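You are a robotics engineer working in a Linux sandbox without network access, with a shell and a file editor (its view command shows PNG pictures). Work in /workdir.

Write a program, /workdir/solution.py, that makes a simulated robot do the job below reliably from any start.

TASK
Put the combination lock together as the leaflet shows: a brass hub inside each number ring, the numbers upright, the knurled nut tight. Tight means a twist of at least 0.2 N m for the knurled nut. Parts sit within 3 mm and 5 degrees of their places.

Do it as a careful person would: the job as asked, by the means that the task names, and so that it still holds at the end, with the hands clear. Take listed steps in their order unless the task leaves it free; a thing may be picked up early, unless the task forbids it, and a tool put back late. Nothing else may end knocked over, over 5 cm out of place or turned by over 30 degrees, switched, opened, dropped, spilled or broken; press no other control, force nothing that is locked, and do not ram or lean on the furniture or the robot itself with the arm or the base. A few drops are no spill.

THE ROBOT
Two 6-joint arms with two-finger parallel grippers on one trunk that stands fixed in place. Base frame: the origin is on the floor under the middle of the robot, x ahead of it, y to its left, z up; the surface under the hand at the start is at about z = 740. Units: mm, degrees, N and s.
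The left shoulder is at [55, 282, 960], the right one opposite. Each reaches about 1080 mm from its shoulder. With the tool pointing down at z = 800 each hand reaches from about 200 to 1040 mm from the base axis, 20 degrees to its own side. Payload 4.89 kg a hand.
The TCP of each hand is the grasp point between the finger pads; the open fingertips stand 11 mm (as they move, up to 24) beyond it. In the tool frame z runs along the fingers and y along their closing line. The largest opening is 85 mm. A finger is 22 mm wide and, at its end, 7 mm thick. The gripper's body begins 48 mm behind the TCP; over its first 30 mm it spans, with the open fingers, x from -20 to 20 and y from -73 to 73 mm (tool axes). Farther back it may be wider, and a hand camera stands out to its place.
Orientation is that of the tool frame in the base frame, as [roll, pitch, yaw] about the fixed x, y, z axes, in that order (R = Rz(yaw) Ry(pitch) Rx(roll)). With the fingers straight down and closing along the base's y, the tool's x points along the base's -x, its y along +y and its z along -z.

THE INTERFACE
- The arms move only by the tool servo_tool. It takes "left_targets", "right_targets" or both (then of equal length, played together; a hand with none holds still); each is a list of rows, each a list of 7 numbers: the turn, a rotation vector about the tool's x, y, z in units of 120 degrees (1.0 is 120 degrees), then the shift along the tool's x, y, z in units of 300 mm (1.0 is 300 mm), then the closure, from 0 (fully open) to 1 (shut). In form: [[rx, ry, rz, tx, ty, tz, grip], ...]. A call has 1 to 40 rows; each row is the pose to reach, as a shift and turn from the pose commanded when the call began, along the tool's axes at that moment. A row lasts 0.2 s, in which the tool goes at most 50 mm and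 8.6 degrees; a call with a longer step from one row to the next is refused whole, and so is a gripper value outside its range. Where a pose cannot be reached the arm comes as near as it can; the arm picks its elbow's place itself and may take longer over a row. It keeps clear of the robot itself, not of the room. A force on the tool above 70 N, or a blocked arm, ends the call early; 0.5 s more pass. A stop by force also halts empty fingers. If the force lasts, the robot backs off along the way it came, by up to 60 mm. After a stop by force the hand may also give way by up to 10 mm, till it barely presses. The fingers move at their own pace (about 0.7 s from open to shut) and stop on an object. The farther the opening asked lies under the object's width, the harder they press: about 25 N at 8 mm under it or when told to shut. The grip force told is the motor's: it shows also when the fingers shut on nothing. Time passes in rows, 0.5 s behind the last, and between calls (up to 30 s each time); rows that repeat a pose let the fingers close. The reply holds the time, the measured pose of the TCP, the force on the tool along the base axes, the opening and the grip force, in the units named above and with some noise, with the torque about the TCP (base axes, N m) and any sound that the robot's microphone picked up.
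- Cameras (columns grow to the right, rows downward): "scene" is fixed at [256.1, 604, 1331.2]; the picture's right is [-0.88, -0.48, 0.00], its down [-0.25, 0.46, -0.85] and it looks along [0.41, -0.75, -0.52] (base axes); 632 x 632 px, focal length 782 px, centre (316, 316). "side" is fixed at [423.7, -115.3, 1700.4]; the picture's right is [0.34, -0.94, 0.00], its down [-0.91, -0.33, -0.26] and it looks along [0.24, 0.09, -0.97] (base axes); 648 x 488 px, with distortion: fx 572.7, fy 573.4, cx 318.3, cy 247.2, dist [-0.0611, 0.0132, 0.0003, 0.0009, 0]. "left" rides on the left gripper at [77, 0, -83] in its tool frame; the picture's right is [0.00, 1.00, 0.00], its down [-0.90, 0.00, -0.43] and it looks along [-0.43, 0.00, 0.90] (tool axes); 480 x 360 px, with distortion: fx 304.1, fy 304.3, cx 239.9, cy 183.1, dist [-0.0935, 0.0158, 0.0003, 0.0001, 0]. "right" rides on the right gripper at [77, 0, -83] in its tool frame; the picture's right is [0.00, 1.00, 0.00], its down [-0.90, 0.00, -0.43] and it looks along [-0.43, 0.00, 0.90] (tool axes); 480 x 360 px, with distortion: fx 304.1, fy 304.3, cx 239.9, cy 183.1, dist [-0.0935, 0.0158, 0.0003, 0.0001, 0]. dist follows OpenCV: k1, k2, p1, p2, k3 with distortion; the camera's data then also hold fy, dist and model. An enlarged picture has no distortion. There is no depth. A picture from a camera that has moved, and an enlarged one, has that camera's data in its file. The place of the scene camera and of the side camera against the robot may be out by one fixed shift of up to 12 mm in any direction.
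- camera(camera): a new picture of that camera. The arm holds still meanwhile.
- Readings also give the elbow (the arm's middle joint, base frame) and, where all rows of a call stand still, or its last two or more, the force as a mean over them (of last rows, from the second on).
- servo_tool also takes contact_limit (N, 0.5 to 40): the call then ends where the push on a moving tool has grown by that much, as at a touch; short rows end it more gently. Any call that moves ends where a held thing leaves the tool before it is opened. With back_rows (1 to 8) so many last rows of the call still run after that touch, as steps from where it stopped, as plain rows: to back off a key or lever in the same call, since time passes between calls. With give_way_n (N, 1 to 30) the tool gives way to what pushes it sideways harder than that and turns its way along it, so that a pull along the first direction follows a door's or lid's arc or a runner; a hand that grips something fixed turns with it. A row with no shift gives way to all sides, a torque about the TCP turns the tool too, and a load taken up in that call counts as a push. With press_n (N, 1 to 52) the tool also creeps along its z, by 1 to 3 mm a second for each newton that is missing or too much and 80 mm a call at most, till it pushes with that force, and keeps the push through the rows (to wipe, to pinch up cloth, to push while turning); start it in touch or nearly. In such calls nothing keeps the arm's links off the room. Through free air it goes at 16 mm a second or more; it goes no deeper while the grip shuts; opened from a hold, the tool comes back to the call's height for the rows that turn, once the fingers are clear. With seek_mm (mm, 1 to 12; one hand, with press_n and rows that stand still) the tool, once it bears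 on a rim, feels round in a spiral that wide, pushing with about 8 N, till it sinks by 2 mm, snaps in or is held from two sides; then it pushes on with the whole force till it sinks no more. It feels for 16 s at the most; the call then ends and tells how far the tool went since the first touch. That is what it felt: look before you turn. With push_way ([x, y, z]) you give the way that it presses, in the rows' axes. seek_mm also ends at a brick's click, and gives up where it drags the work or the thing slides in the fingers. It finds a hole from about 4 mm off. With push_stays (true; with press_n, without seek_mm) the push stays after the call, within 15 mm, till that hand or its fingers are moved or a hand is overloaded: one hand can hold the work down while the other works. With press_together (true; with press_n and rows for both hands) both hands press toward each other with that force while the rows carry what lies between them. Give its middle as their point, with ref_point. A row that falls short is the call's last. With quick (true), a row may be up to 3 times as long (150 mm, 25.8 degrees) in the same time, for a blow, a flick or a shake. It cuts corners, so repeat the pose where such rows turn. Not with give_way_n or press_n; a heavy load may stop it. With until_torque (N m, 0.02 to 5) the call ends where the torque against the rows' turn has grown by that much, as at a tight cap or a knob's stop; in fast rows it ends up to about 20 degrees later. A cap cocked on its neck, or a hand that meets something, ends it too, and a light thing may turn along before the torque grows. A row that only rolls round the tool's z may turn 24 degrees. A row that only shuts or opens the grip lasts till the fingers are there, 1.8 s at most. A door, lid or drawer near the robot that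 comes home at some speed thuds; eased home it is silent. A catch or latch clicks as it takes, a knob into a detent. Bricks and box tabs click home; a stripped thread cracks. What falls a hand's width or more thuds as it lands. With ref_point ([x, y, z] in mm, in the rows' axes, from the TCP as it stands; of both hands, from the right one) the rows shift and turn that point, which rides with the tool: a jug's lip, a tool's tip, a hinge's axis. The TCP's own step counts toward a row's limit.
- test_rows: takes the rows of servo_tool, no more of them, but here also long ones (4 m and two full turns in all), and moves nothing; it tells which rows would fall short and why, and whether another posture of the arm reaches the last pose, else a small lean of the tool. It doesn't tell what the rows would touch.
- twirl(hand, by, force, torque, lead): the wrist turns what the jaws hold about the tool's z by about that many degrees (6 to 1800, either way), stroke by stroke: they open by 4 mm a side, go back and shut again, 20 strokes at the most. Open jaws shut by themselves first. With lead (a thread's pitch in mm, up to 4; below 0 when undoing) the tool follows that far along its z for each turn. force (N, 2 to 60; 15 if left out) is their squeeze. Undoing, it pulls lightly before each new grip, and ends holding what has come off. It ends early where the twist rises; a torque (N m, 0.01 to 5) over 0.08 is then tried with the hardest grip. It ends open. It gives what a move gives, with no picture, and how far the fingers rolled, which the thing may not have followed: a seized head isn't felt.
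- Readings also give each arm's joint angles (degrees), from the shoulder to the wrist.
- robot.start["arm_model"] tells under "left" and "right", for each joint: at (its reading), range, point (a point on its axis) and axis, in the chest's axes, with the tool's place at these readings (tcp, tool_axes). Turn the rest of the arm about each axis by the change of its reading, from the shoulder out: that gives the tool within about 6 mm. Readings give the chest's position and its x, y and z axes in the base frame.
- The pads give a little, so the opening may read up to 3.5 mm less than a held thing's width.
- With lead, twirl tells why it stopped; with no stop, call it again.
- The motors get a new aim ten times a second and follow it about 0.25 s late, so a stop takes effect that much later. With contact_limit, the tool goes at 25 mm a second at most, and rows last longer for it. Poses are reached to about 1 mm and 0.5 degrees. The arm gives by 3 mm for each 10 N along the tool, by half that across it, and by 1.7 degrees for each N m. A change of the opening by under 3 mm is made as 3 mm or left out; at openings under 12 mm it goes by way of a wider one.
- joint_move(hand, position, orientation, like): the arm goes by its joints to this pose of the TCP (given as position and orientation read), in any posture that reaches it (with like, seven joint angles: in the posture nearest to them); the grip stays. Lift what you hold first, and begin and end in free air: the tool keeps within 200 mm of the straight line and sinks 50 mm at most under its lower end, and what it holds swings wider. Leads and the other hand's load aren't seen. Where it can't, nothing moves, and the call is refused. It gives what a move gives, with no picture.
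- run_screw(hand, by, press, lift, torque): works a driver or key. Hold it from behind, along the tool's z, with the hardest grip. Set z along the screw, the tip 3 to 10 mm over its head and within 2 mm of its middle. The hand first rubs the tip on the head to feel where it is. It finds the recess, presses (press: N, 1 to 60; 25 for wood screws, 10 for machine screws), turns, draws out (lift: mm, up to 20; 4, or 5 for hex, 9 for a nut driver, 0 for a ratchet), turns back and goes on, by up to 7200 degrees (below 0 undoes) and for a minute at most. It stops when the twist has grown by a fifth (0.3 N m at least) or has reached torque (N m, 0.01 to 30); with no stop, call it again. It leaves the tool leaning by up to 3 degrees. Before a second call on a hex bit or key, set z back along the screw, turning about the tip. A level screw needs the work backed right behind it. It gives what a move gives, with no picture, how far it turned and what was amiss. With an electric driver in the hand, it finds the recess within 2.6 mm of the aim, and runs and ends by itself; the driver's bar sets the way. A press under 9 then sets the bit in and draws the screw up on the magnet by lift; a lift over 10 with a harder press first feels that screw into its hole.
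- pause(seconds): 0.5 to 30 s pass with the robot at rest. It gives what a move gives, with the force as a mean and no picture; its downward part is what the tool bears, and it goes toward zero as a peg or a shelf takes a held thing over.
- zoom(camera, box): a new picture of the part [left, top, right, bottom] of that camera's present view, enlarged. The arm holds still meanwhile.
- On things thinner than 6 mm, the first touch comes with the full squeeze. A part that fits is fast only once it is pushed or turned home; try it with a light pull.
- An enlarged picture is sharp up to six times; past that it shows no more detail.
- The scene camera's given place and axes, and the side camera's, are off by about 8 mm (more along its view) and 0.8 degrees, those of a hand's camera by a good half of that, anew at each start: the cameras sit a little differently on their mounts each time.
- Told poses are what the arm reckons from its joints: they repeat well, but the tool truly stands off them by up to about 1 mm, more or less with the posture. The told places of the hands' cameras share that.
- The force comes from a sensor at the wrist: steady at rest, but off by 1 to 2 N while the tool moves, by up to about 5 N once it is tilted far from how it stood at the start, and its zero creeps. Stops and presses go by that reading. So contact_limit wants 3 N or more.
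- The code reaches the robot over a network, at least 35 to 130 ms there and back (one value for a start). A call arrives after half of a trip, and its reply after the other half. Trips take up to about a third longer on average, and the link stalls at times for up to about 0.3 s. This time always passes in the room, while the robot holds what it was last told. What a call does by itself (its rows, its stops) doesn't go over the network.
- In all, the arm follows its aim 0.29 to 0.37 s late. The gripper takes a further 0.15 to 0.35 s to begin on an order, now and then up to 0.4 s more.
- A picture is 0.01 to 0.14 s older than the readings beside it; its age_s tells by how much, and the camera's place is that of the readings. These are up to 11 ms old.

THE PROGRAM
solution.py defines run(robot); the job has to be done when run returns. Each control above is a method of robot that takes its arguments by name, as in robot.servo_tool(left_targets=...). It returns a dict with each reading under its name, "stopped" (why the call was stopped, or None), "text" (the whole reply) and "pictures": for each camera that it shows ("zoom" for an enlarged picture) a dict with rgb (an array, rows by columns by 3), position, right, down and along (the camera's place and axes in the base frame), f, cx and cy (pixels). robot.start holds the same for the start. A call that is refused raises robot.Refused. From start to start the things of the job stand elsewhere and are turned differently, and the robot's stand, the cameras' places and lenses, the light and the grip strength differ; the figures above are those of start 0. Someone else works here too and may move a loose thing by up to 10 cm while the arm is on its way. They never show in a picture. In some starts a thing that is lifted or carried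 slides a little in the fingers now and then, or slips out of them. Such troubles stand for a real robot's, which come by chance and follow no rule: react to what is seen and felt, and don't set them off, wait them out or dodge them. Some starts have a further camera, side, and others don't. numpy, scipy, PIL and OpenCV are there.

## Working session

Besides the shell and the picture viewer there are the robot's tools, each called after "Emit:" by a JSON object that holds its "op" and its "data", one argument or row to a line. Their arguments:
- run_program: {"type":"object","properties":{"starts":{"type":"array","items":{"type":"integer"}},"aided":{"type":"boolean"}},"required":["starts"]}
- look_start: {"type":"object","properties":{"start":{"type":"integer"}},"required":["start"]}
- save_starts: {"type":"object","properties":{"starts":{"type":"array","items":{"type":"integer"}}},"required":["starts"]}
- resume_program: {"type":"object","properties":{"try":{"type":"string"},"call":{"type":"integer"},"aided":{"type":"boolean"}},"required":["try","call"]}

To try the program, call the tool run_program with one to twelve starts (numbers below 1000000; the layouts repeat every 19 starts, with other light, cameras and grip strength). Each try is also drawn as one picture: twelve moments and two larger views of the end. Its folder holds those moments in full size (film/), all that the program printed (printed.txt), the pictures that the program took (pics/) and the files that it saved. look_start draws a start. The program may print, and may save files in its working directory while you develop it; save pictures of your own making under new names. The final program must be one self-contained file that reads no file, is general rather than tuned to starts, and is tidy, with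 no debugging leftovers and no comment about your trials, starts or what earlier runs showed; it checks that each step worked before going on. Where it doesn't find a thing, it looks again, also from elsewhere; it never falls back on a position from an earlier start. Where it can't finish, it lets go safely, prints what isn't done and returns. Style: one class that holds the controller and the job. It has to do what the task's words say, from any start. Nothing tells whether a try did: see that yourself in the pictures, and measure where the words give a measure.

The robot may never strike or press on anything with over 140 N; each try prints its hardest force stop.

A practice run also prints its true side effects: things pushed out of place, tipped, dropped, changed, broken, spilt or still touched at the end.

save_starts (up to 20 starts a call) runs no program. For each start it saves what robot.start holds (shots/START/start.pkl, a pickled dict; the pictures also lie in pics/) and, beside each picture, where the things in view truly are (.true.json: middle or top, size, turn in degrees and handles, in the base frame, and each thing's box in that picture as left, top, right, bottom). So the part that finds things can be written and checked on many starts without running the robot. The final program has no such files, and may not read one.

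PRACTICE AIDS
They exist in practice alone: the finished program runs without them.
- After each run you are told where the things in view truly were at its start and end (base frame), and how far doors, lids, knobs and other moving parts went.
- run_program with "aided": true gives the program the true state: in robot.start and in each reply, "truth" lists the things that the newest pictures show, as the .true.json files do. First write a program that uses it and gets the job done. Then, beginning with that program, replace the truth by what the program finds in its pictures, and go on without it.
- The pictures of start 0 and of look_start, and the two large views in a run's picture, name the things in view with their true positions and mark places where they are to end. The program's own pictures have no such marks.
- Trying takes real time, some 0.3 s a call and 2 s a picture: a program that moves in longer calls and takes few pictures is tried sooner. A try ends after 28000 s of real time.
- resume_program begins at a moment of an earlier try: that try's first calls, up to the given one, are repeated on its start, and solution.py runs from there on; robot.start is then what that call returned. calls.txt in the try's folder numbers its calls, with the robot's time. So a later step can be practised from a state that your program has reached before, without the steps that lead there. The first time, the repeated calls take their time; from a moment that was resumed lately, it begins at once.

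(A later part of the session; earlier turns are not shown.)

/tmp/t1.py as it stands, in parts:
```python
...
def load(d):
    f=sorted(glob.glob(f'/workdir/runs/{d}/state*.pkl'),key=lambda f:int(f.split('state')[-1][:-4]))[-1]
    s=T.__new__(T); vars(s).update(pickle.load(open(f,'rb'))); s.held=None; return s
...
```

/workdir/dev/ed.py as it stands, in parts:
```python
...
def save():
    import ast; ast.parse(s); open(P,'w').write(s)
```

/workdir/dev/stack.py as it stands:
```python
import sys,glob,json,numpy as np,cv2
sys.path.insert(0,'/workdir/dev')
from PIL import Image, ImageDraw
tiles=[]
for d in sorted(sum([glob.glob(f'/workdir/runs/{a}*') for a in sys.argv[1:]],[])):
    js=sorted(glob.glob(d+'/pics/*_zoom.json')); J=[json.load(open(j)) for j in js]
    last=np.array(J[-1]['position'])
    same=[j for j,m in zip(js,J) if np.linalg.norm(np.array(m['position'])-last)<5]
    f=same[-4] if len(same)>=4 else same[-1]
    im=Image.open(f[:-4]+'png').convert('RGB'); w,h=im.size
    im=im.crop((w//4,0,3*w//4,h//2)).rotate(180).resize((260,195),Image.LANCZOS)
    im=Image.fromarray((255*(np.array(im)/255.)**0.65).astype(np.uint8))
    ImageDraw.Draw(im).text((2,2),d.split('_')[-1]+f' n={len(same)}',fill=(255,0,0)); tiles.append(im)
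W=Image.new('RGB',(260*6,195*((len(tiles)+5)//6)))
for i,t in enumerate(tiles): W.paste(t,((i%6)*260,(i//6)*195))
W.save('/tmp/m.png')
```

Emit:
{"op": "run_program", "data": {
  "starts": [38019,38020,38023,38025,38026,38028,38029,38030,38031,38033,38034,38036]
}}

```text
start 38019: the program ran to its end; ended at 633 s after 298 calls; force stops 0; side effects: none; picture: runs/029_start38019/film.png
truly, at the start (base frame, mm): brass hub middle [805.0, -19.0, 745.0], turned -74.0 degrees; number ring middle [645.0, 185.0, 754.0], turned -41.0 degrees; brass hub middle [702.0, -71.0, 754.0], turned -19.0 degrees; number ring middle [685.0, 79.0, 754.0], turned -57.0 degrees; brass hub middle [808.0, 51.0, 745.0], turned -92.0 degrees; number ring middle [794.0, -137.0, 745.0], turned 99.0 degrees; brass hub middle [712.0, -157.0, 754.0], turned -31.0 degrees; number ring middle [782.0, 167.0, 751.0], turned 147.0 degrees; thrust washer middle [570.0, 55.0, 759.0], turned -90.0 degrees; end collar middle [558.0, 151.0, 755.0], turned -2.0 degrees; knurled nut middle [448.0, -92.0, 747.0], turned -149.0 degrees; lock barrel middle [665.0, -20.0, 808.0], turned -90.0 degrees; yellow t-shirt middle [723.0, -471.0, 772.0], its own corners (two of the hem, then the upper outer ends) [[644.0, -475.0, 741.0], [716.0, -467.0, 741.0], [772.0, -569.0, 741.0], [668.0, -394.0, 741.0]], the middle of its top edge [807.0, -493.0, 745.0], 20% lying open; lock board middle [650.0, -20.0, 757.0], turned -90.0 degrees
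truly, at the end (base frame, mm): brass hub middle [650.0, -20.0, 815.0], turned -68.0 degrees; number ring middle [650.0, -21.0, 815.0], turned -23.0 degrees; brass hub middle [650.0, -20.0, 826.0], turned -23.0 degrees; number ring middle [651.0, -20.0, 804.0], turned -58.0 degrees; brass hub middle [650.0, -20.0, 804.0], turned -93.0 degrees; number ring middle [650.0, -20.0, 826.0], turned 99.0 degrees; brass hub middle [650.0, -20.0, 837.0], turned 7.0 degrees; number ring middle [650.0, -20.0, 837.0], turned 148.0 degrees; thrust washer middle [650.0, -20.0, 844.0], turned -90.0 degrees; end collar middle [650.0, -21.0, 851.0], turned -4.0 degrees; knurled nut middle [650.0, -20.0, 864.0], turned 174.0 degrees; yellow t-shirt middle [723.0, -471.0, 772.0], its own corners (two of the hem, then the upper outer ends) [[644.0, -475.0, 741.0], [716.0, -467.0, 741.0], [772.0, -569.0, 741.0], [668.0, -394.0, 741.0]], the middle of its top edge [807.0, -493.0, 745.0], 20% lying open; new gear middle [590.0, -750.0, 767.0], turned -90.0 degrees
Trouble: stopped in row 7 (right hand): the held thing left the tool; the commanded pose is now the measured one.
The lock is put together and the nut is tight.

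start 38020: the program ran to its end; ended at 605 s after 272 calls; force stops 0; side effects: none; picture: runs/029_start38020/film.png
truly, at the start (base frame, mm): brass hub middle [684.0, 125.0, 754.0], turned -60.0 degrees; number ring middle [568.0, -93.0, 754.0], turned 1.0 degrees; brass hub middle [659.0, -85.0, 754.0], turned 55.0 degrees; number ring middle [749.0, 133.0, 745.0], turned -61.0 degrees; brass hub middle [747.0, 71.0, 745.0], turned -61.0 degrees; number ring middle [646.0, 67.0, 754.0], turned 10.0 degrees; brass hub middle [680.0, 1.0, 754.0], turned -136.0 degrees; number ring middle [737.0, -26.0, 750.0], turned -141.0 degrees; thrust washer middle [520.0, 55.0, 759.0], turned -90.0 degrees; end collar middle [526.0, 206.0, 755.0], turned 147.0 degrees; knurled nut middle [544.0, -164.0, 756.0], turned -45.0 degrees; lock barrel middle [615.0, -20.0, 808.0], turned -90.0 degrees; lock board middle [600.0, -20.0, 757.0], turned -90.0 degrees; yellow t-shirt middle [673.0, -471.0, 772.0], its own corners (two of the hem, then the upper outer ends) [[594.0, -475.0, 741.0], [666.0, -467.0, 741.0], [722.0, -569.0, 741.0], [618.0, -394.0, 741.0]], the middle of its top edge [757.0, -493.0, 745.0], 20% lying open; lock leaflet middle [884.0, -20.0, 873.0], turned -90.0 degrees
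truly, at the end (base frame, mm): brass hub middle [600.0, -20.0, 804.0], turned -66.0 degrees; number ring middle [600.0, -19.0, 826.0], turned -40.0 degrees; brass hub middle [600.0, -20.0, 826.0], turned 55.0 degrees; number ring middle [601.0, -19.0, 815.0], turned -63.0 degrees; brass hub middle [600.0, -20.0, 815.0], turned -66.0 degrees; number ring middle [600.0, -20.0, 804.0], turned 9.0 degrees; brass hub middle [600.0, -20.0, 837.0], turned -126.0 degrees; number ring middle [600.0, -19.0, 837.0], turned -144.0 degrees; thrust washer middle [600.0, -20.0, 844.0], turned -91.0 degrees; end collar middle [600.0, -20.0, 851.0], turned 146.0 degrees; knurled nut middle [600.0, -20.0, 864.0], turned -69.0 degrees; yellow t-shirt middle [673.0, -471.0, 772.0], its own corners (two of the hem, then the upper outer ends) [[594.0, -475.0, 741.0], [666.0, -467.0, 741.0], [722.0, -569.0, 741.0], [618.0, -394.0, 741.0]], the middle of its top edge [757.0, -493.0, 745.0], 20% lying open; new gear middle [540.0, -750.0, 767.0], turned -90.0 degrees
The lock is put together and the nut is tight.

start 38023: the program ran to its end; ended at 574 s after 262 calls; force stops 0; side effects: none; picture: runs/029_start38023/film.png
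truly, at the start (base frame, mm): brass hub middle [722.0, 196.0, 754.0], turned 143.0 degrees; number ring middle [799.0, 7.0, 754.0], turned 2.0 degrees; brass hub middle [730.0, -34.0, 754.0], turned 96.0 degrees; number ring middle [843.0, 109.0, 745.0], turned -73.0 degrees; brass hub middle [854.0, 316.0, 745.0], turned 13.0 degrees; number ring middle [804.0, 173.0, 754.0], turned 20.0 degrees; brass hub middle [756.0, 64.0, 754.0], turned 84.0 degrees; number ring middle [679.0, 355.0, 754.0], turned 144.0 degrees; thrust washer middle [620.0, 205.0, 759.0], turned -90.0 degrees; end collar middle [616.0, -118.0, 755.0], turned 78.0 degrees; knurled nut middle [515.0, 285.0, 747.0], turned 123.0 degrees; lock barrel middle [715.0, 130.0, 808.0], turned -90.0 degrees; yellow t-shirt middle [773.0, -321.0, 772.0], its own corners (two of the hem, then the upper outer ends) [[694.0, -325.0, 741.0], [766.0, -317.0, 741.0], [822.0, -419.0, 741.0], [718.0, -244.0, 741.0]], the middle of its top edge [857.0, -343.0, 745.0], 20% lying open; lock board middle [700.0, 130.0, 757.0], turned -90.0 degrees
truly, at the end (base frame, mm): brass hub middle [700.0, 130.0, 837.0], turned -150.0 degrees; number ring middle [701.0, 130.0, 837.0], turned 0.0 degrees; brass hub middle [700.0, 130.0, 826.0], turned 94.0 degrees; number ring middle [701.0, 130.0, 826.0], turned -73.0 degrees; brass hub middle [700.0, 130.0, 804.0], turned 22.0 degrees; number ring middle [701.0, 130.0, 815.0], turned 20.0 degrees; brass hub middle [700.0, 130.0, 815.0], turned 81.0 degrees; number ring middle [700.0, 130.0, 804.0], turned 142.0 degrees; thrust washer middle [700.0, 130.0, 844.0], turned -91.0 degrees; end collar middle [700.0, 130.0, 851.0], turned 65.0 degrees; knurled nut middle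 [700.0, 130.0, 864.0], turned 82.0 degrees; new gear middle [640.0, -600.0, 767.0], turned -90.0 degrees
The lock is put together and the nut is tight.

start 38025: the program ran to its end; ended at 605 s after 268 calls; force stops 0; side effects: none; picture: runs/029_start38025/film.png
truly, at the start (base frame, mm): brass hub middle [742.0, 100.0, 754.0], turned 65.0 degrees; number ring middle [697.0, 165.0, 754.0], turned 60.0 degrees; brass hub middle [662.0, -145.0, 754.0], turned 86.0 degrees; number ring middle [786.0, 20.0, 754.0], turned 101.0 degrees; brass hub middle [848.0, 140.0, 745.0], turned 132.0 degrees; number ring middle [816.0, 87.0, 754.0], turned 16.0 degrees; brass hub middle [847.0, -13.0, 745.0], turned -150.0 degrees; number ring middle [800.0, 233.0, 754.0], turned -1.0 degrees; thrust washer middle [620.0, 105.0, 759.0], turned -90.0 degrees; end collar middle [610.0, 281.0, 755.0], turned -49.0 degrees; knurled nut middle [496.0, 60.0, 747.0], turned -53.0 degrees; lock barrel middle [715.0, 30.0, 808.0], turned -90.0 degrees; lock board middle [700.0, 30.0, 757.0], turned -90.0 degrees; yellow t-shirt middle [773.0, -421.0, 772.0], its own corners (two of the hem, then the upper outer ends) [[694.0, -425.0, 741.0], [766.0, -417.0, 741.0], [822.0, -519.0, 741.0], [718.0, -344.0, 741.0]], the middle of its top edge [857.0, -443.0, 745.0], 20% lying open
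truly, at the end (base frame, mm): brass hub middle [700.0, 30.0, 804.0], turned 68.0 degrees; number ring middle [700.0, 30.0, 804.0], turned 62.0 degrees; brass hub middle [700.0, 30.0, 826.0], turned 88.0 degrees; number ring middle [701.0, 31.0, 837.0], turned 83.0 degrees; brass hub middle [700.0, 30.0, 815.0], turned 133.0 degrees; number ring middle [701.0, 31.0, 815.0], turned 17.0 degrees; brass hub middle [700.0, 30.0, 837.0], turned -150.0 degrees; number ring middle [700.0, 31.0, 826.0], turned 0.0 degrees; thrust washer middle [700.0, 31.0, 844.0], turned -89.0 degrees; end collar middle [700.0, 31.0, 851.0], turned -49.0 degrees; knurled nut middle [700.0, 30.0, 864.0], turned -73.0 degrees; new gear middle [640.0, -700.0, 767.0], turned -90.0 degrees; yellow t-shirt middle [773.0, -421.0, 772.0], its own corners (two of the hem, then the upper outer ends) [[694.0, -425.0, 741.0], [766.0, -417.0, 741.0], [822.0, -519.0, 741.0], [718.0, -344.0, 741.0]], the middle of its top edge [857.0, -443.0, 745.0], 20% lying open
The lock is put together and the nut is tight.

start 38026: the program ran to its end; ended at 663 s after 301 calls; force stops 0; side effects: none; picture: runs/029_start38026/film.png
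truly, at the start (base frame, mm): brass hub middle [900.0, -6.0, 745.0], turned 9.0 degrees; number ring middle [737.0, 129.0, 754.0], turned 87.0 degrees; brass hub middle [879.0, -81.0, 750.0], turned 38.0 degrees; number ring middle [822.0, 137.0, 754.0], turned -100.0 degrees; brass hub middle [823.0, 71.0, 754.0], turned 18.0 degrees; number ring middle [790.0, -33.0, 754.0], turned -57.0 degrees; brass hub middle [867.0, -152.0, 754.0], turned 30.0 degrees; number ring middle [711.0, 226.0, 754.0], turned 133.0 degrees; thrust washer middle [670.0, 105.0, 759.0], turned -90.0 degrees; end collar middle [565.0, -152.0, 746.0], turned 102.0 degrees; knurled nut middle [527.0, -52.0, 747.0], turned -46.0 degrees; lock barrel middle [765.0, 30.0, 808.0], turned -90.0 degrees; lock board middle [750.0, 30.0, 757.0], turned -90.0 degrees
truly, at the end (base frame, mm): brass hub middle [750.0, 30.0, 826.0], turned 8.0 degrees; number ring middle [750.0, 29.0, 837.0], turned -10.0 degrees; brass hub middle [750.0, 30.0, 837.0], turned 22.0 degrees; number ring middle [750.0, 30.0, 804.0], turned -102.0 degrees; brass hub middle [750.0, 30.0, 804.0], turned 21.0 degrees; number ring middle [751.0, 30.0, 826.0], turned -28.0 degrees; brass hub middle [750.0, 30.0, 815.0], turned 27.0 degrees; number ring middle [750.0, 30.0, 815.0], turned 121.0 degrees; thrust washer middle [750.0, 30.0, 844.0], turned -93.0 degrees; end collar middle [750.0, 30.0, 851.0], turned 100.0 degrees; knurled nut middle [750.0, 30.0, 864.0], turned -77.0 degrees
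Trouble: the ring is no longer where it was.
The lock is put together and the nut is tight.

start 38028: the program ran to its end; ended at 603 s after 278 calls; force stops 0; side effects: none; picture: runs/029_start38028/film.png
truly, at the start (base frame, mm): brass hub middle [708.0, 15.0, 754.0], turned -72.0 degrees; number ring middle [570.0, -8.0, 754.0], turned 84.0 degrees; brass hub middle [666.0, 25.0, 754.0], turned 64.0 degrees; number ring middle [718.0, 123.0, 754.0], turned -116.0 degrees; brass hub middle [727.0, 183.0, 750.0], turned 114.0 degrees; number ring middle [695.0, 276.0, 754.0], turned 167.0 degrees; brass hub middle [610.0, 218.0, 754.0], turned 58.0 degrees; number ring middle [594.0, 305.0, 754.0], turned 98.0 degrees; thrust washer middle [520.0, 155.0, 759.0], turned -90.0 degrees; end collar middle [374.0, 20.0, 746.0], turned -146.0 degrees; knurled nut middle [517.0, -4.0, 756.0], turned 73.0 degrees; yellow t-shirt middle [673.0, -371.0, 772.0], its own corners (two of the hem, then the upper outer ends) [[594.0, -375.0, 741.0], [666.0, -367.0, 741.0], [722.0, -469.0, 741.0], [618.0, -294.0, 741.0]], the middle of its top edge [757.0, -393.0, 745.0], 20% lying open; lock barrel middle [615.0, 80.0, 808.0], turned -90.0 degrees; lock board middle [600.0, 80.0, 757.0], turned -90.0 degrees; lock leaflet middle [867.0, 164.0, 873.0], turned -91.0 degrees
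truly, at the end (base frame, mm): brass hub middle [600.0, 80.0, 826.0], turned -68.0 degrees; number ring middle [601.0, 81.0, 837.0], turned 66.0 degrees; brass hub middle [600.0, 80.0, 815.0], turned 67.0 degrees; number ring middle [601.0, 81.0, 815.0], turned -115.0 degrees; brass hub middle [600.0, 80.0, 837.0], turned 112.0 degrees; number ring middle [601.0, 80.0, 826.0], turned 165.0 degrees; brass hub middle [600.0, 80.0, 804.0], turned 58.0 degrees; number ring middle [600.0, 80.0, 804.0], turned 97.0 degrees; thrust washer middle [600.0, 80.0, 844.0], turned -92.0 degrees; end collar middle [600.0, 80.0, 851.0], turned -149.0 degrees; knurled nut middle [600.0, 80.0, 864.0], turned 40.0 degrees; new gear middle [540.0, -650.0, 767.0], turned -90.0 degrees; yellow t-shirt middle [673.0, -371.0, 772.0], its own corners (two of the hem, then the upper outer ends) [[594.0, -375.0, 741.0], [666.0, -367.0, 741.0], [722.0, -469.0, 741.0], [618.0, -294.0, 741.0]], the middle of its top edge [757.0, -393.0, 745.0], 20% lying open; scrap tray middle [680.0, -610.0, 752.0], turned -90.0 degrees
The lock is put together and the nut is tight.

start 38029: the program ran to its end; ended at 618 s after 268 calls; force stops 0; side effects: none; picture: runs/029_start38029/film.png
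truly, at the start (base frame, mm): brass hub middle [573.0, 155.0, 754.0], turned -85.0 degrees; number ring middle [561.0, 263.0, 754.0], turned -44.0 degrees; brass hub middle [700.0, -128.0, 754.0], turned 13.0 degrees; number ring middle [696.0, -15.0, 754.0], turned -174.0 degrees; brass hub middle [627.0, -93.0, 754.0], turned 89.0 degrees; number ring middle [747.0, 201.0, 745.0], turned -87.0 degrees; brass hub middle [614.0, -141.0, 754.0], turned 152.0 degrees; number ring middle [725.0, 144.0, 753.0], turned 81.0 degrees; thrust washer middle [520.0, 155.0, 759.0], turned -90.0 degrees; end collar middle [425.0, 107.0, 746.0], turned 99.0 degrees; knurled nut middle [474.0, -138.0, 753.0], turned 68.0 degrees; yellow t-shirt middle [673.0, -371.0, 772.0], its own corners (two of the hem, then the upper outer ends) [[594.0, -375.0, 741.0], [666.0, -367.0, 741.0], [722.0, -469.0, 741.0], [618.0, -294.0, 741.0]], the middle of its top edge [757.0, -393.0, 745.0], 20% lying open; lock barrel middle [615.0, 80.0, 808.0], turned -90.0 degrees; lock board middle [600.0, 80.0, 757.0], turned -90.0 degrees
truly, at the end (base frame, mm): brass hub middle [600.0, 80.0, 837.0], turned -69.0 degrees; number ring middle [601.0, 80.0, 804.0], turned -45.0 degrees; brass hub middle [600.0, 80.0, 826.0], turned 20.0 degrees; number ring middle [600.0, 80.0, 815.0], turned -175.0 degrees; brass hub middle [600.0, 80.0, 804.0], turned 87.0 degrees; number ring middle [600.0, 80.0, 826.0], turned -98.0 degrees; brass hub middle [600.0, 80.0, 815.0], turned 155.0 degrees; number ring middle [600.0, 80.0, 837.0], turned 78.0 degrees; thrust washer middle [600.0, 80.0, 844.0], turned -93.0 degrees; end collar middle [600.0, 80.0, 851.0], turned 97.0 degrees; knurled nut middle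 [600.0, 80.0, 864.0], turned 36.0 degrees; new gear middle [540.0, -650.0, 767.0], turned -90.0 degrees; yellow t-shirt middle [673.0, -371.0, 772.0], its own corners (two of the hem, then the upper outer ends) [[594.0, -375.0, 741.0], [666.0, -367.0, 741.0], [722.0, -469.0, 741.0], [618.0, -294.0, 741.0]], the middle of its top edge [757.0, -393.0, 745.0], 20% lying open; scrap tray middle [680.0, -610.0, 752.0], turned -90.0 degrees
The lock is put together and the nut is tight.

start 38030: the program ran to its end; ended at 590 s after 270 calls; force stops 0; side effects: none; picture: runs/029_start38030/film.png
truly, at the start (base frame, mm): brass hub middle [575.0, 201.0, 754.0], turned 133.0 degrees; number ring middle [740.0, 25.0, 745.0], turned -134.0 degrees; brass hub middle [560.0, -80.0, 754.0], turned 32.0 degrees; number ring middle [711.0, 280.0, 754.0], turned 13.0 degrees; brass hub middle [691.0, -122.0, 754.0], turned -110.0 degrees; number ring middle [750.0, 141.0, 745.0], turned -73.0 degrees; brass hub middle [694.0, 85.0, 754.0], turned 25.0 degrees; number ring middle [589.0, 262.0, 754.0], turned 54.0 degrees; thrust washer middle [520.0, 155.0, 759.0], turned -90.0 degrees; end collar middle [420.0, 80.0, 746.0], turned 50.0 degrees; knurled nut middle [516.0, -157.0, 756.0], turned -156.0 degrees; yellow t-shirt middle [673.0, -371.0, 772.0], its own corners (two of the hem, then the upper outer ends) [[594.0, -375.0, 741.0], [666.0, -367.0, 741.0], [722.0, -469.0, 741.0], [618.0, -294.0, 741.0]], the middle of its top edge [757.0, -393.0, 745.0], 20% lying open; lock barrel middle [615.0, 80.0, 808.0], turned -90.0 degrees; lock board middle [600.0, 80.0, 757.0], turned -90.0 degrees; lock leaflet middle [884.0, 80.0, 873.0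], turned -90.0 degrees; scrap tray middle [680.0, -610.0, 752.0], turned -90.0 degrees
truly, at the end (base frame, mm): brass hub middle [600.0, 80.0, 804.0], turned 134.0 degrees; number ring middle [599.0, 79.0, 837.0], turned -134.0 degrees; brass hub middle [600.0, 80.0, 815.0], turned 31.0 degrees; number ring middle [600.0, 80.0, 815.0], turned 14.0 degrees; brass hub middle [600.0, 80.0, 826.0], turned -111.0 degrees; number ring middle [600.0, 80.0, 826.0], turned -72.0 degrees; brass hub middle [600.0, 80.0, 837.0], turned 46.0 degrees; number ring middle [600.0, 80.0, 804.0], turned 55.0 degrees; thrust washer middle [600.0, 80.0, 844.0], turned -91.0 degrees; end collar middle [600.0, 80.0, 851.0], turned 50.0 degrees; knurled nut middle [600.0, 80.0, 864.0], turned 177.0 degrees; new gear middle [540.0, -650.0, 767.0], turned -90.0 degrees; yellow t-shirt middle [673.0, -371.0, 772.0], its own corners (two of the hem, then the upper outer ends) [[594.0, -375.0, 741.0], [666.0, -367.0, 741.0], [722.0, -469.0, 741.0], [618.0, -294.0, 741.0]], the middle of its top edge [757.0, -393.0, 745.0], 20% lying open; scrap tray middle [680.0, -610.0, 752.0], turned -90.0 degrees
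The lock is put together and the nut is tight.

start 38031: the program ran to its end; ended at 639 s after 281 calls; force stops 0; side effects: none; picture: runs/029_start38031/film.png
truly, at the start (base frame, mm): brass hub middle [615.0, -69.0, 754.0], turned 1.0 degrees; number ring middle [781.0, 109.0, 751.0], turned -169.0 degrees; brass hub middle [682.0, 91.0, 754.0], turned -7.0 degrees; number ring middle [638.0, 44.0, 754.0], turned -12.0 degrees; brass hub middle [759.0, -126.0, 754.0], turned -51.0 degrees; number ring middle [750.0, -2.0, 754.0], turned 163.0 degrees; brass hub middle [792.0, -55.0, 745.0], turned 42.0 degrees; number ring middle [795.0, 207.0, 745.0], turned 163.0 degrees; thrust washer middle [570.0, 55.0, 759.0], turned -90.0 degrees; end collar middle [496.0, -229.0, 746.0], turned 163.0 degrees; knurled nut middle [455.0, -88.0, 747.0], turned 179.0 degrees; yellow t-shirt middle [723.0, -471.0, 772.0], its own corners (two of the hem, then the upper outer ends) [[644.0, -475.0, 741.0], [716.0, -467.0, 741.0], [772.0, -569.0, 741.0], [668.0, -394.0, 741.0]], the middle of its top edge [807.0, -493.0, 745.0], 20% lying open; lock barrel middle [665.0, -20.0, 808.0], turned -90.0 degrees; lock board middle [650.0, -20.0, 757.0], turned -90.0 degrees
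truly, at the end (base frame, mm): brass hub middle [650.0, -20.0, 837.0], turned 101.0 degrees; number ring middle [650.0, -19.0, 826.0], turned -169.0 degrees; brass hub middle [650.0, -19.0, 804.0], turned -8.0 degrees; number ring middle [650.0, -19.0, 837.0], turned -82.0 degrees; brass hub middle [650.0, -20.0, 826.0], turned -52.0 degrees; number ring middle [650.0, -19.0, 815.0], turned 173.0 degrees; brass hub middle [650.0, -19.0, 815.0], turned 22.0 degrees; number ring middle [650.0, -19.0, 804.0], turned 156.0 degrees; thrust washer middle [650.0, -19.0, 844.0], turned -91.0 degrees; end collar middle [650.0, -19.0, 851.0], turned 157.0 degrees; knurled nut middle [650.0, -20.0, 864.0], turned 146.0 degrees; yellow t-shirt middle [723.0, -471.0, 772.0], its own corners (two of the hem, then the upper outer ends) [[644.0, -475.0, 741.0], [716.0, -467.0, 741.0], [772.0, -569.0, 741.0], [668.0, -394.0, 741.0]], the middle of its top edge [807.0, -493.0, 745.0], 20% lying open; new gear middle [590.0, -750.0, 767.0], turned -90.0 degrees
The lock is put together and the nut is tight.

start 38033: the program ran to its end; ended at 717 s after 301 calls; force stops 0; side effects: none; picture: runs/029_start38033/film.png
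truly, at the start (base frame, mm): brass hub middle [780.0, 184.0, 749.0], turned -74.0 degrees; number ring middle [622.0, 60.0, 754.0], turned -21.0 degrees; brass hub middle [731.0, 60.0, 754.0], turned 9.0 degrees; number ring middle [691.0, 218.0, 754.0], turned -155.0 degrees; brass hub middle [756.0, -99.0, 754.0], turned -126.0 degrees; number ring middle [727.0, 281.0, 754.0], turned 45.0 degrees; brass hub middle [792.0, 109.0, 745.0], turned -16.0 degrees; number ring middle [633.0, 358.0, 754.0], turned 2.0 degrees; thrust washer middle [570.0, 205.0, 759.0], turned -90.0 degrees; end collar middle [517.0, 83.0, 751.0], turned 16.0 degrees; knurled nut middle [476.0, 187.0, 747.0], turned -73.0 degrees; lock barrel middle [665.0, 130.0, 808.0], turned -90.0 degrees; lock board middle [650.0, 130.0, 757.0], turned -90.0 degrees; yellow t-shirt middle [723.0, -321.0, 772.0], its own corners (two of the hem, then the upper outer ends) [[644.0, -325.0, 741.0], [716.0, -317.0, 741.0], [772.0, -419.0, 741.0], [668.0, -244.0, 741.0]], the middle of its top edge [807.0, -343.0, 745.0], 20% lying open; lock leaflet middle [921.0, 168.0, 873.0], turned -91.0 degrees
truly, at the end (base frame, mm): brass hub middle [650.0, 130.0, 837.0], turned -72.0 degrees; number ring middle [649.0, 129.0, 837.0], turned -84.0 degrees; brass hub middle [650.0, 130.0, 815.0], turned 8.0 degrees; number ring middle [650.0, 130.0, 804.0], turned -160.0 degrees; brass hub middle [650.0, 130.0, 826.0], turned -68.0 degrees; number ring middle [650.0, 130.0, 815.0], turned 42.0 degrees; brass hub middle [650.0, 130.0, 804.0], turned -23.0 degrees; number ring middle [649.0, 130.0, 826.0], turned -1.0 degrees; thrust washer middle [650.0, 130.0, 844.0], turned -93.0 degrees; end collar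 middle [650.0, 130.0, 851.0], turned 12.0 degrees; knurled nut middle [650.0, 130.0, 864.0], turned -98.0 degrees; new gear middle [590.0, -600.0, 767.0], turned -90.0 degrees; yellow t-shirt middle [723.0, -321.0, 772.0], its own corners (two of the hem, then the upper outer ends) [[644.0, -325.0, 741.0], [716.0, -317.0, 741.0], [772.0, -419.0, 741.0], [668.0, -244.0, 741.0]], the middle of its top edge [807.0, -343.0, 745.0], 20% lying open; scrap tray middle [730.0, -560.0, 752.0], turned -90.0 degrees
Trouble: stopped in row 7 (right hand): the held thing left the tool; the commanded pose is now the measured one.
The lock is put together and the nut is tight.

start 38034: the program ran to its end; ended at 612 s after 273 calls; force stops 0; side effects: none; picture: runs/029_start38034/film.png
truly, at the start (base frame, mm): brass hub middle [763.0, -34.0, 754.0], turned -50.0 degrees; number ring middle [676.0, 192.0, 754.0], turned -167.0 degrees; brass hub middle [724.0, 14.0, 754.0], turned 93.0 degrees; number ring middle [798.0, 215.0, 745.0], turned 60.0 degrees; brass hub middle [683.0, 71.0, 754.0], turned -126.0 degrees; number ring middle [743.0, 79.0, 754.0], turned -117.0 degrees; brass hub middle [650.0, -94.0, 754.0], turned -65.0 degrees; number ring middle [713.0, 318.0, 754.0], turned 32.0 degrees; thrust washer middle [570.0, 205.0, 759.0], turned -90.0 degrees; end collar middle [447.0, 66.0, 746.0], turned -132.0 degrees; knurled nut middle [558.0, 280.0, 756.0], turned 120.0 degrees; yellow t-shirt middle [723.0, -321.0, 772.0], its own corners (two of the hem, then the upper outer ends) [[644.0, -325.0, 741.0], [716.0, -317.0, 741.0], [772.0, -419.0, 741.0], [668.0, -244.0, 741.0]], the middle of its top edge [807.0, -343.0, 745.0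], 20% lying open; lock barrel middle [665.0, 130.0, 808.0], turned -90.0 degrees; lock board middle [650.0, 130.0, 757.0], turned -90.0 degrees; lock leaflet middle [934.0, 130.0, 873.0], turned -90.0 degrees
truly, at the end (base frame, mm): brass hub middle [650.0, 129.0, 826.0], turned -51.0 degrees; number ring middle [649.0, 129.0, 837.0], turned 93.0 degrees; brass hub middle [650.0, 130.0, 815.0], turned 94.0 degrees; number ring middle [650.0, 130.0, 815.0], turned 60.0 degrees; brass hub middle [649.0, 130.0, 837.0], turned 157.0 degrees; number ring middle [649.0, 129.0, 826.0], turned -112.0 degrees; brass hub middle [650.0, 130.0, 804.0], turned -67.0 degrees; number ring middle [650.0, 130.0, 804.0], turned 31.0 degrees; thrust washer middle [650.0, 130.0, 844.0], turned -91.0 degrees; end collar middle [649.0, 130.0, 851.0], turned -133.0 degrees; knurled nut middle [650.0, 130.0, 864.0], turned 77.0 degrees; new gear middle [590.0, -600.0, 767.0], turned -90.0 degrees; yellow t-shirt middle [723.0, -321.0, 772.0], its own corners (two of the hem, then the upper outer ends) [[644.0, -325.0, 741.0], [716.0, -317.0, 741.0], [772.0, -419.0, 741.0], [668.0, -244.0, 741.0]], the middle of its top edge [807.0, -343.0, 745.0], 20% lying open; scrap tray middle [730.0, -560.0, 752.0], turned -90.0 degrees
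The lock is put together and the nut is tight.

start 38036: the program ran to its end; ended at 794 s after 341 calls; force stops 0; side effects: none; picture: runs/029_start38036/film.png
truly, at the start (base frame, mm): brass hub middle [667.0, -44.0, 754.0], turned -153.0 degrees; number ring middle [662.0, 99.0, 754.0], turned 165.0 degrees; brass hub middle [739.0, -74.0, 745.0], turned 89.0 degrees; number ring middle [717.0, 103.0, 754.0], turned 89.0 degrees; brass hub middle [745.0, 52.0, 745.0], turned -97.0 degrees; number ring middle [598.0, -25.0, 754.0], turned 25.0 degrees; brass hub middle [732.0, -128.0, 750.0], turned 88.0 degrees; number ring middle [748.0, 168.0, 745.0], turned 5.0 degrees; thrust washer middle [520.0, 105.0, 759.0], turned -90.0 degrees; end collar middle [426.0, 190.0, 746.0], turned -40.0 degrees; knurled nut middle [436.0, -1.0, 747.0], turned 148.0 degrees; yellow t-shirt middle [673.0, -421.0, 772.0], its own corners (two of the hem, then the upper outer ends) [[594.0, -425.0, 741.0], [666.0, -417.0, 741.0], [722.0, -519.0, 741.0], [618.0, -344.0, 741.0]], the middle of its top edge [757.0, -443.0, 745.0], 20% lying open; lock barrel middle [615.0, 30.0, 808.0], turned -90.0 degrees; lock board middle [600.0, 30.0, 757.0], turned -90.0 degrees; lock leaflet middle [884.0, 30.0, 873.0], turned -90.0 degrees
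truly, at the end (base frame, mm): brass hub middle [599.0, 30.0, 815.0], turned -158.0 degrees; number ring middle [599.0, 29.0, 804.0], turned 164.0 degrees; brass hub middle [599.0, 30.0, 826.0], turned 88.0 degrees; number ring middle [599.0, 30.0, 815.0], turned 89.0 degrees; brass hub middle [600.0, 29.0, 804.0], turned -97.0 degrees; number ring middle [599.0, 29.0, 837.0], turned 113.0 degrees; brass hub middle [599.0, 29.0, 837.0], turned 157.0 degrees; number ring middle [599.0, 29.0, 826.0], turned 6.0 degrees; thrust washer middle [599.0, 29.0, 844.0], turned -91.0 degrees; end collar middle [599.0, 29.0, 851.0], turned -40.0 degrees; knurled nut middle [600.0, 30.0, 864.0], turned 166.0 degrees; yellow t-shirt middle [673.0, -421.0, 772.0], its own corners (two of the hem, then the upper outer ends) [[594.0, -425.0, 741.0], [666.0, -417.0, 741.0], [722.0, -519.0, 741.0], [618.0, -344.0, 741.0]], the middle of its top edge [757.0, -443.0, 745.0], 20% lying open; new gear middle [540.0, -700.0, 767.0], turned -90.0 degrees; scrap tray middle [680.0, -660.0, 752.0], turned -90.0 degrees
Trouble: the hub is no longer where it was.
Trouble: stopped in row 6 (left hand): the held thing left the tool; the commanded pose is now the measured one.
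The lock is put together and the nut is tight.
```

```bash
cd /workdir && python dev/stack.py 029 && cmp solution.py runs/029_start38036/solution.py && cmp solution.py runs/028_start1009/solution.py && echo same && grep -c Trouble runs/02[89]_*/printed.txt | grep -v ':0'; grep -h Trouble runs/02[89]_*/printed.txt | cut -c1-70 | sed 's/row [0-9]* ([a-z]* hand)//' | sort | uniq -c
```

```text
same
runs/028_start2027/printed.txt:1
runs/028_start23251/printed.txt:1
runs/028_start3041/printed.txt:1
runs/028_start7079/printed.txt:3
runs/029_start38019/printed.txt:1
runs/029_start38026/printed.txt:1
runs/029_start38033/printed.txt:1
runs/029_start38036/printed.txt:2
      6 Trouble: stopped in : the held thing left the tool; 
      1 Trouble: stopped in : the held thing left the tool; t
      2 Trouble: the hub is no longer where it was.
      2 Trouble: the ring is no longer where it was.
```

View /tmp/m.png

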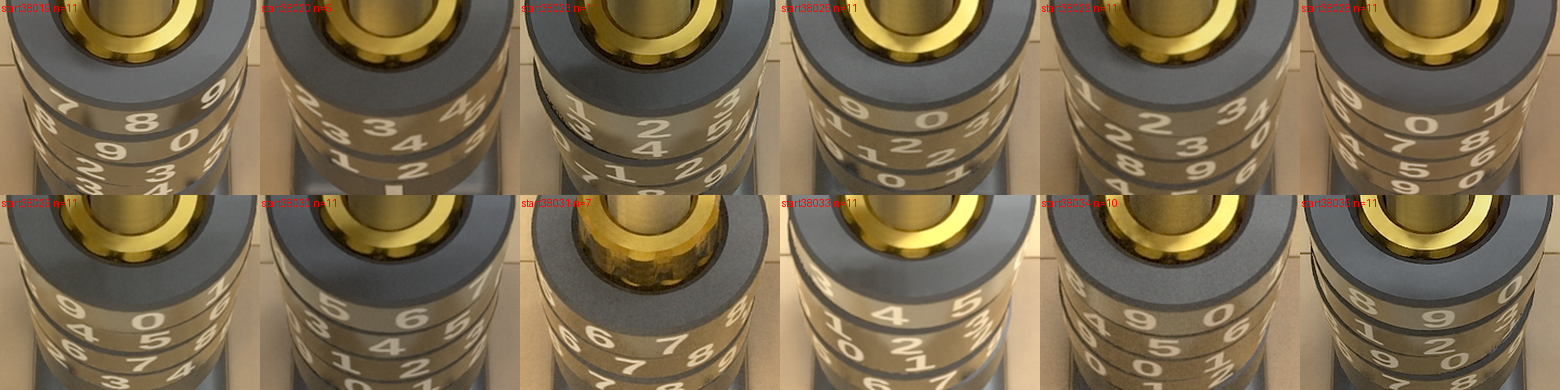

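View /workdir/runs/029_start38036/film.png

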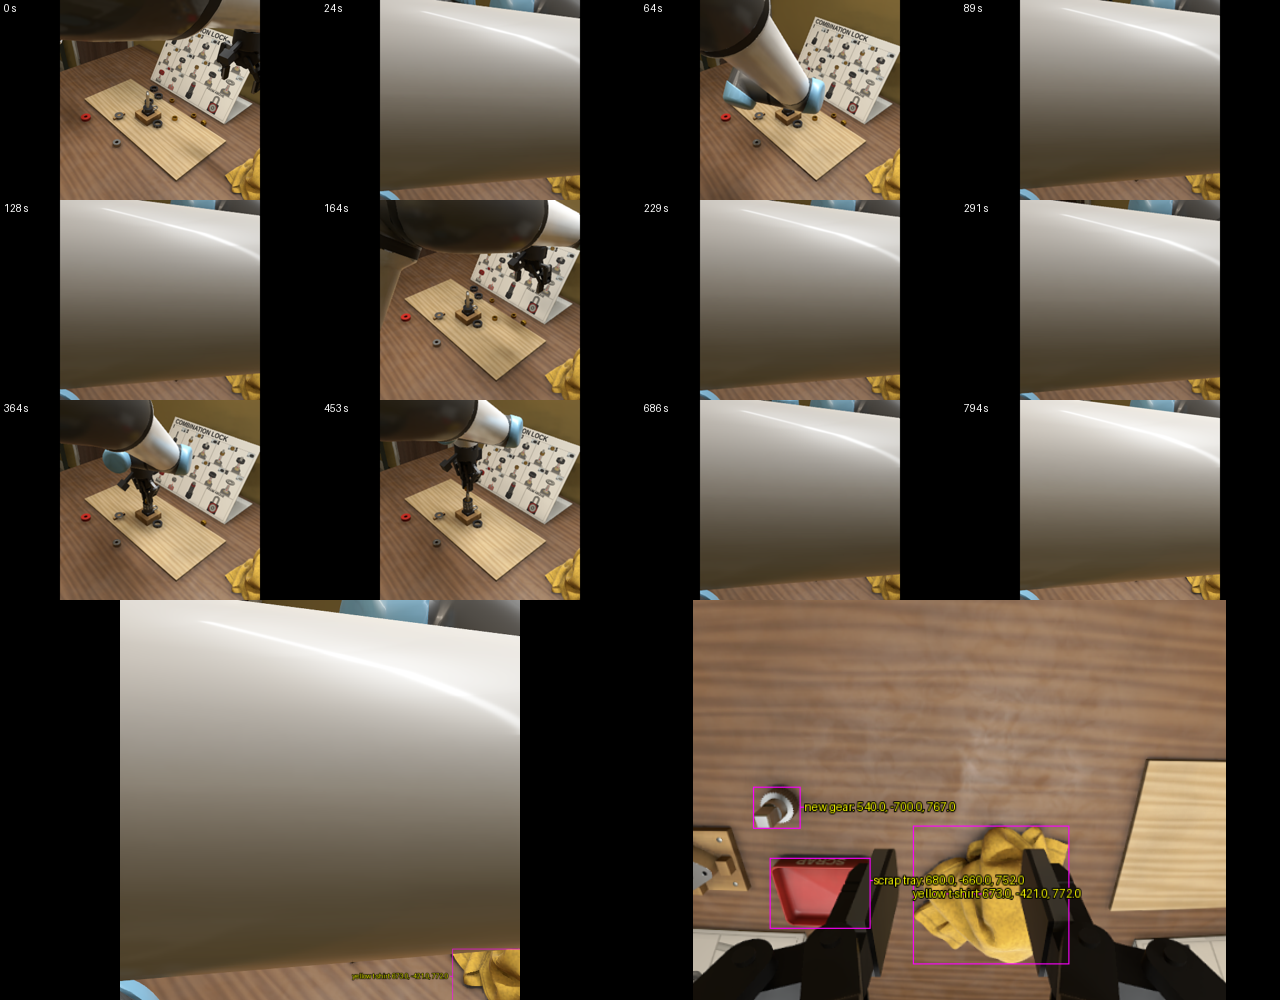

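```bash
cd /workdir && python - <<'EOF'
import glob,json,numpy as np
from PIL import Image, ImageDraw
rows=[]
for s in (38020,38031,38034):
    js=sorted(glob.glob(f'runs/029_start{s}/pics/*_zoom.json')); J=[json.load(open(j)) for j in js]
    last=np.array(J[-1]['position'])
    near=[j for j,m in zip(js,J) if abs(m['position'][2]-last[2])<4 and np.linalg.norm(np.array(m['position'])-last)<20]
    r=[]
    for f in near[-5:]:
        im=Image.open(f[:-4]+'png').convert('RGB').rotate(180).resize((320,240),Image.LANCZOS)
        im=Image.fromarray((255*(np.array(im)/255.)**0.65).astype(np.uint8))
        ImageDraw.Draw(im).text((2,2),f'{s} '+f.split('/')[-1],fill=(255,0,0)); r.append(im)
    rows.append(r)
W=Image.new('RGB',(1600,720))
for y,r in enumerate(rows):
    for x,t in enumerate(r): W.paste(t,(x*320,y*240))
W.save('/tmp/m2.png')
EOF
```

```text
(no output)
```

View /tmp/m2.png

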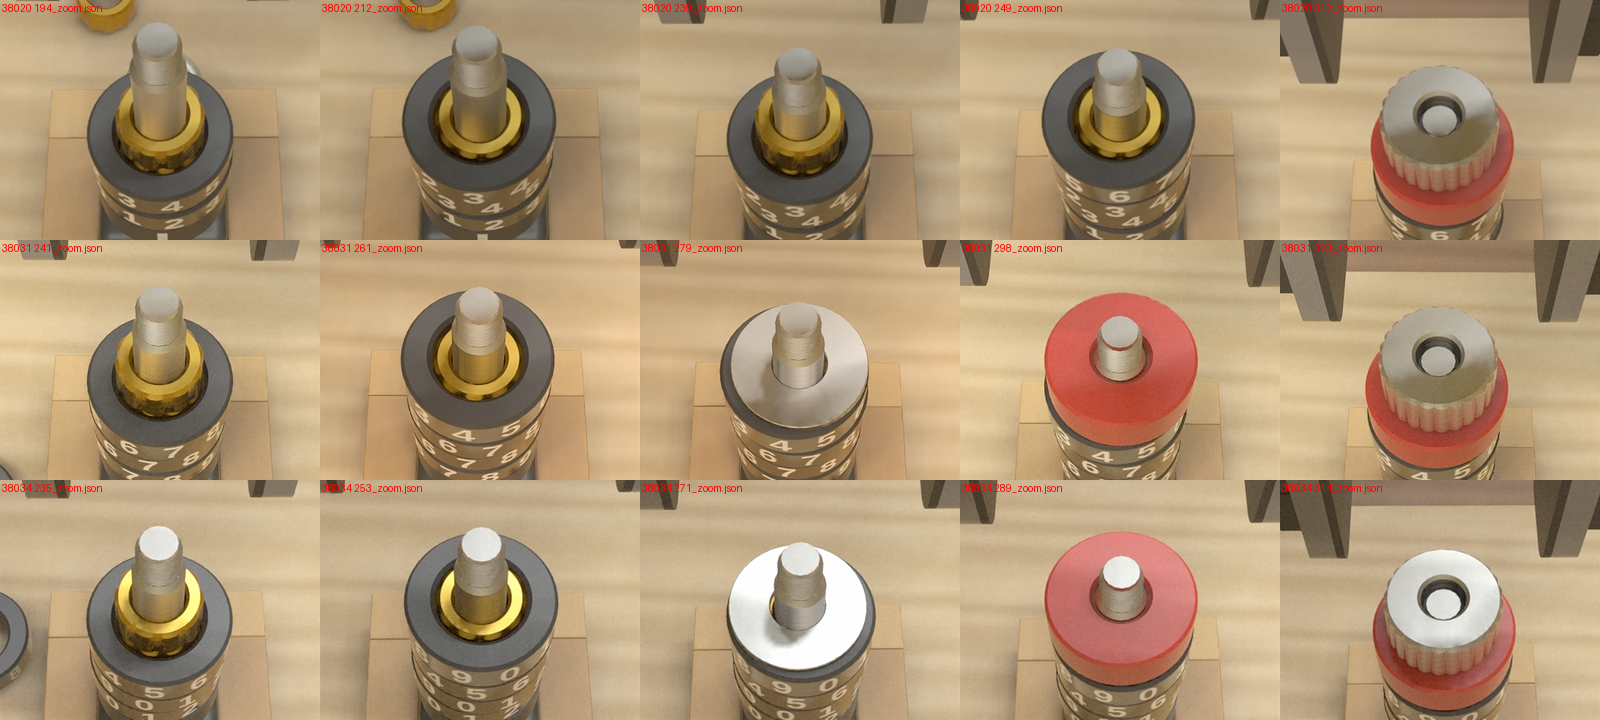

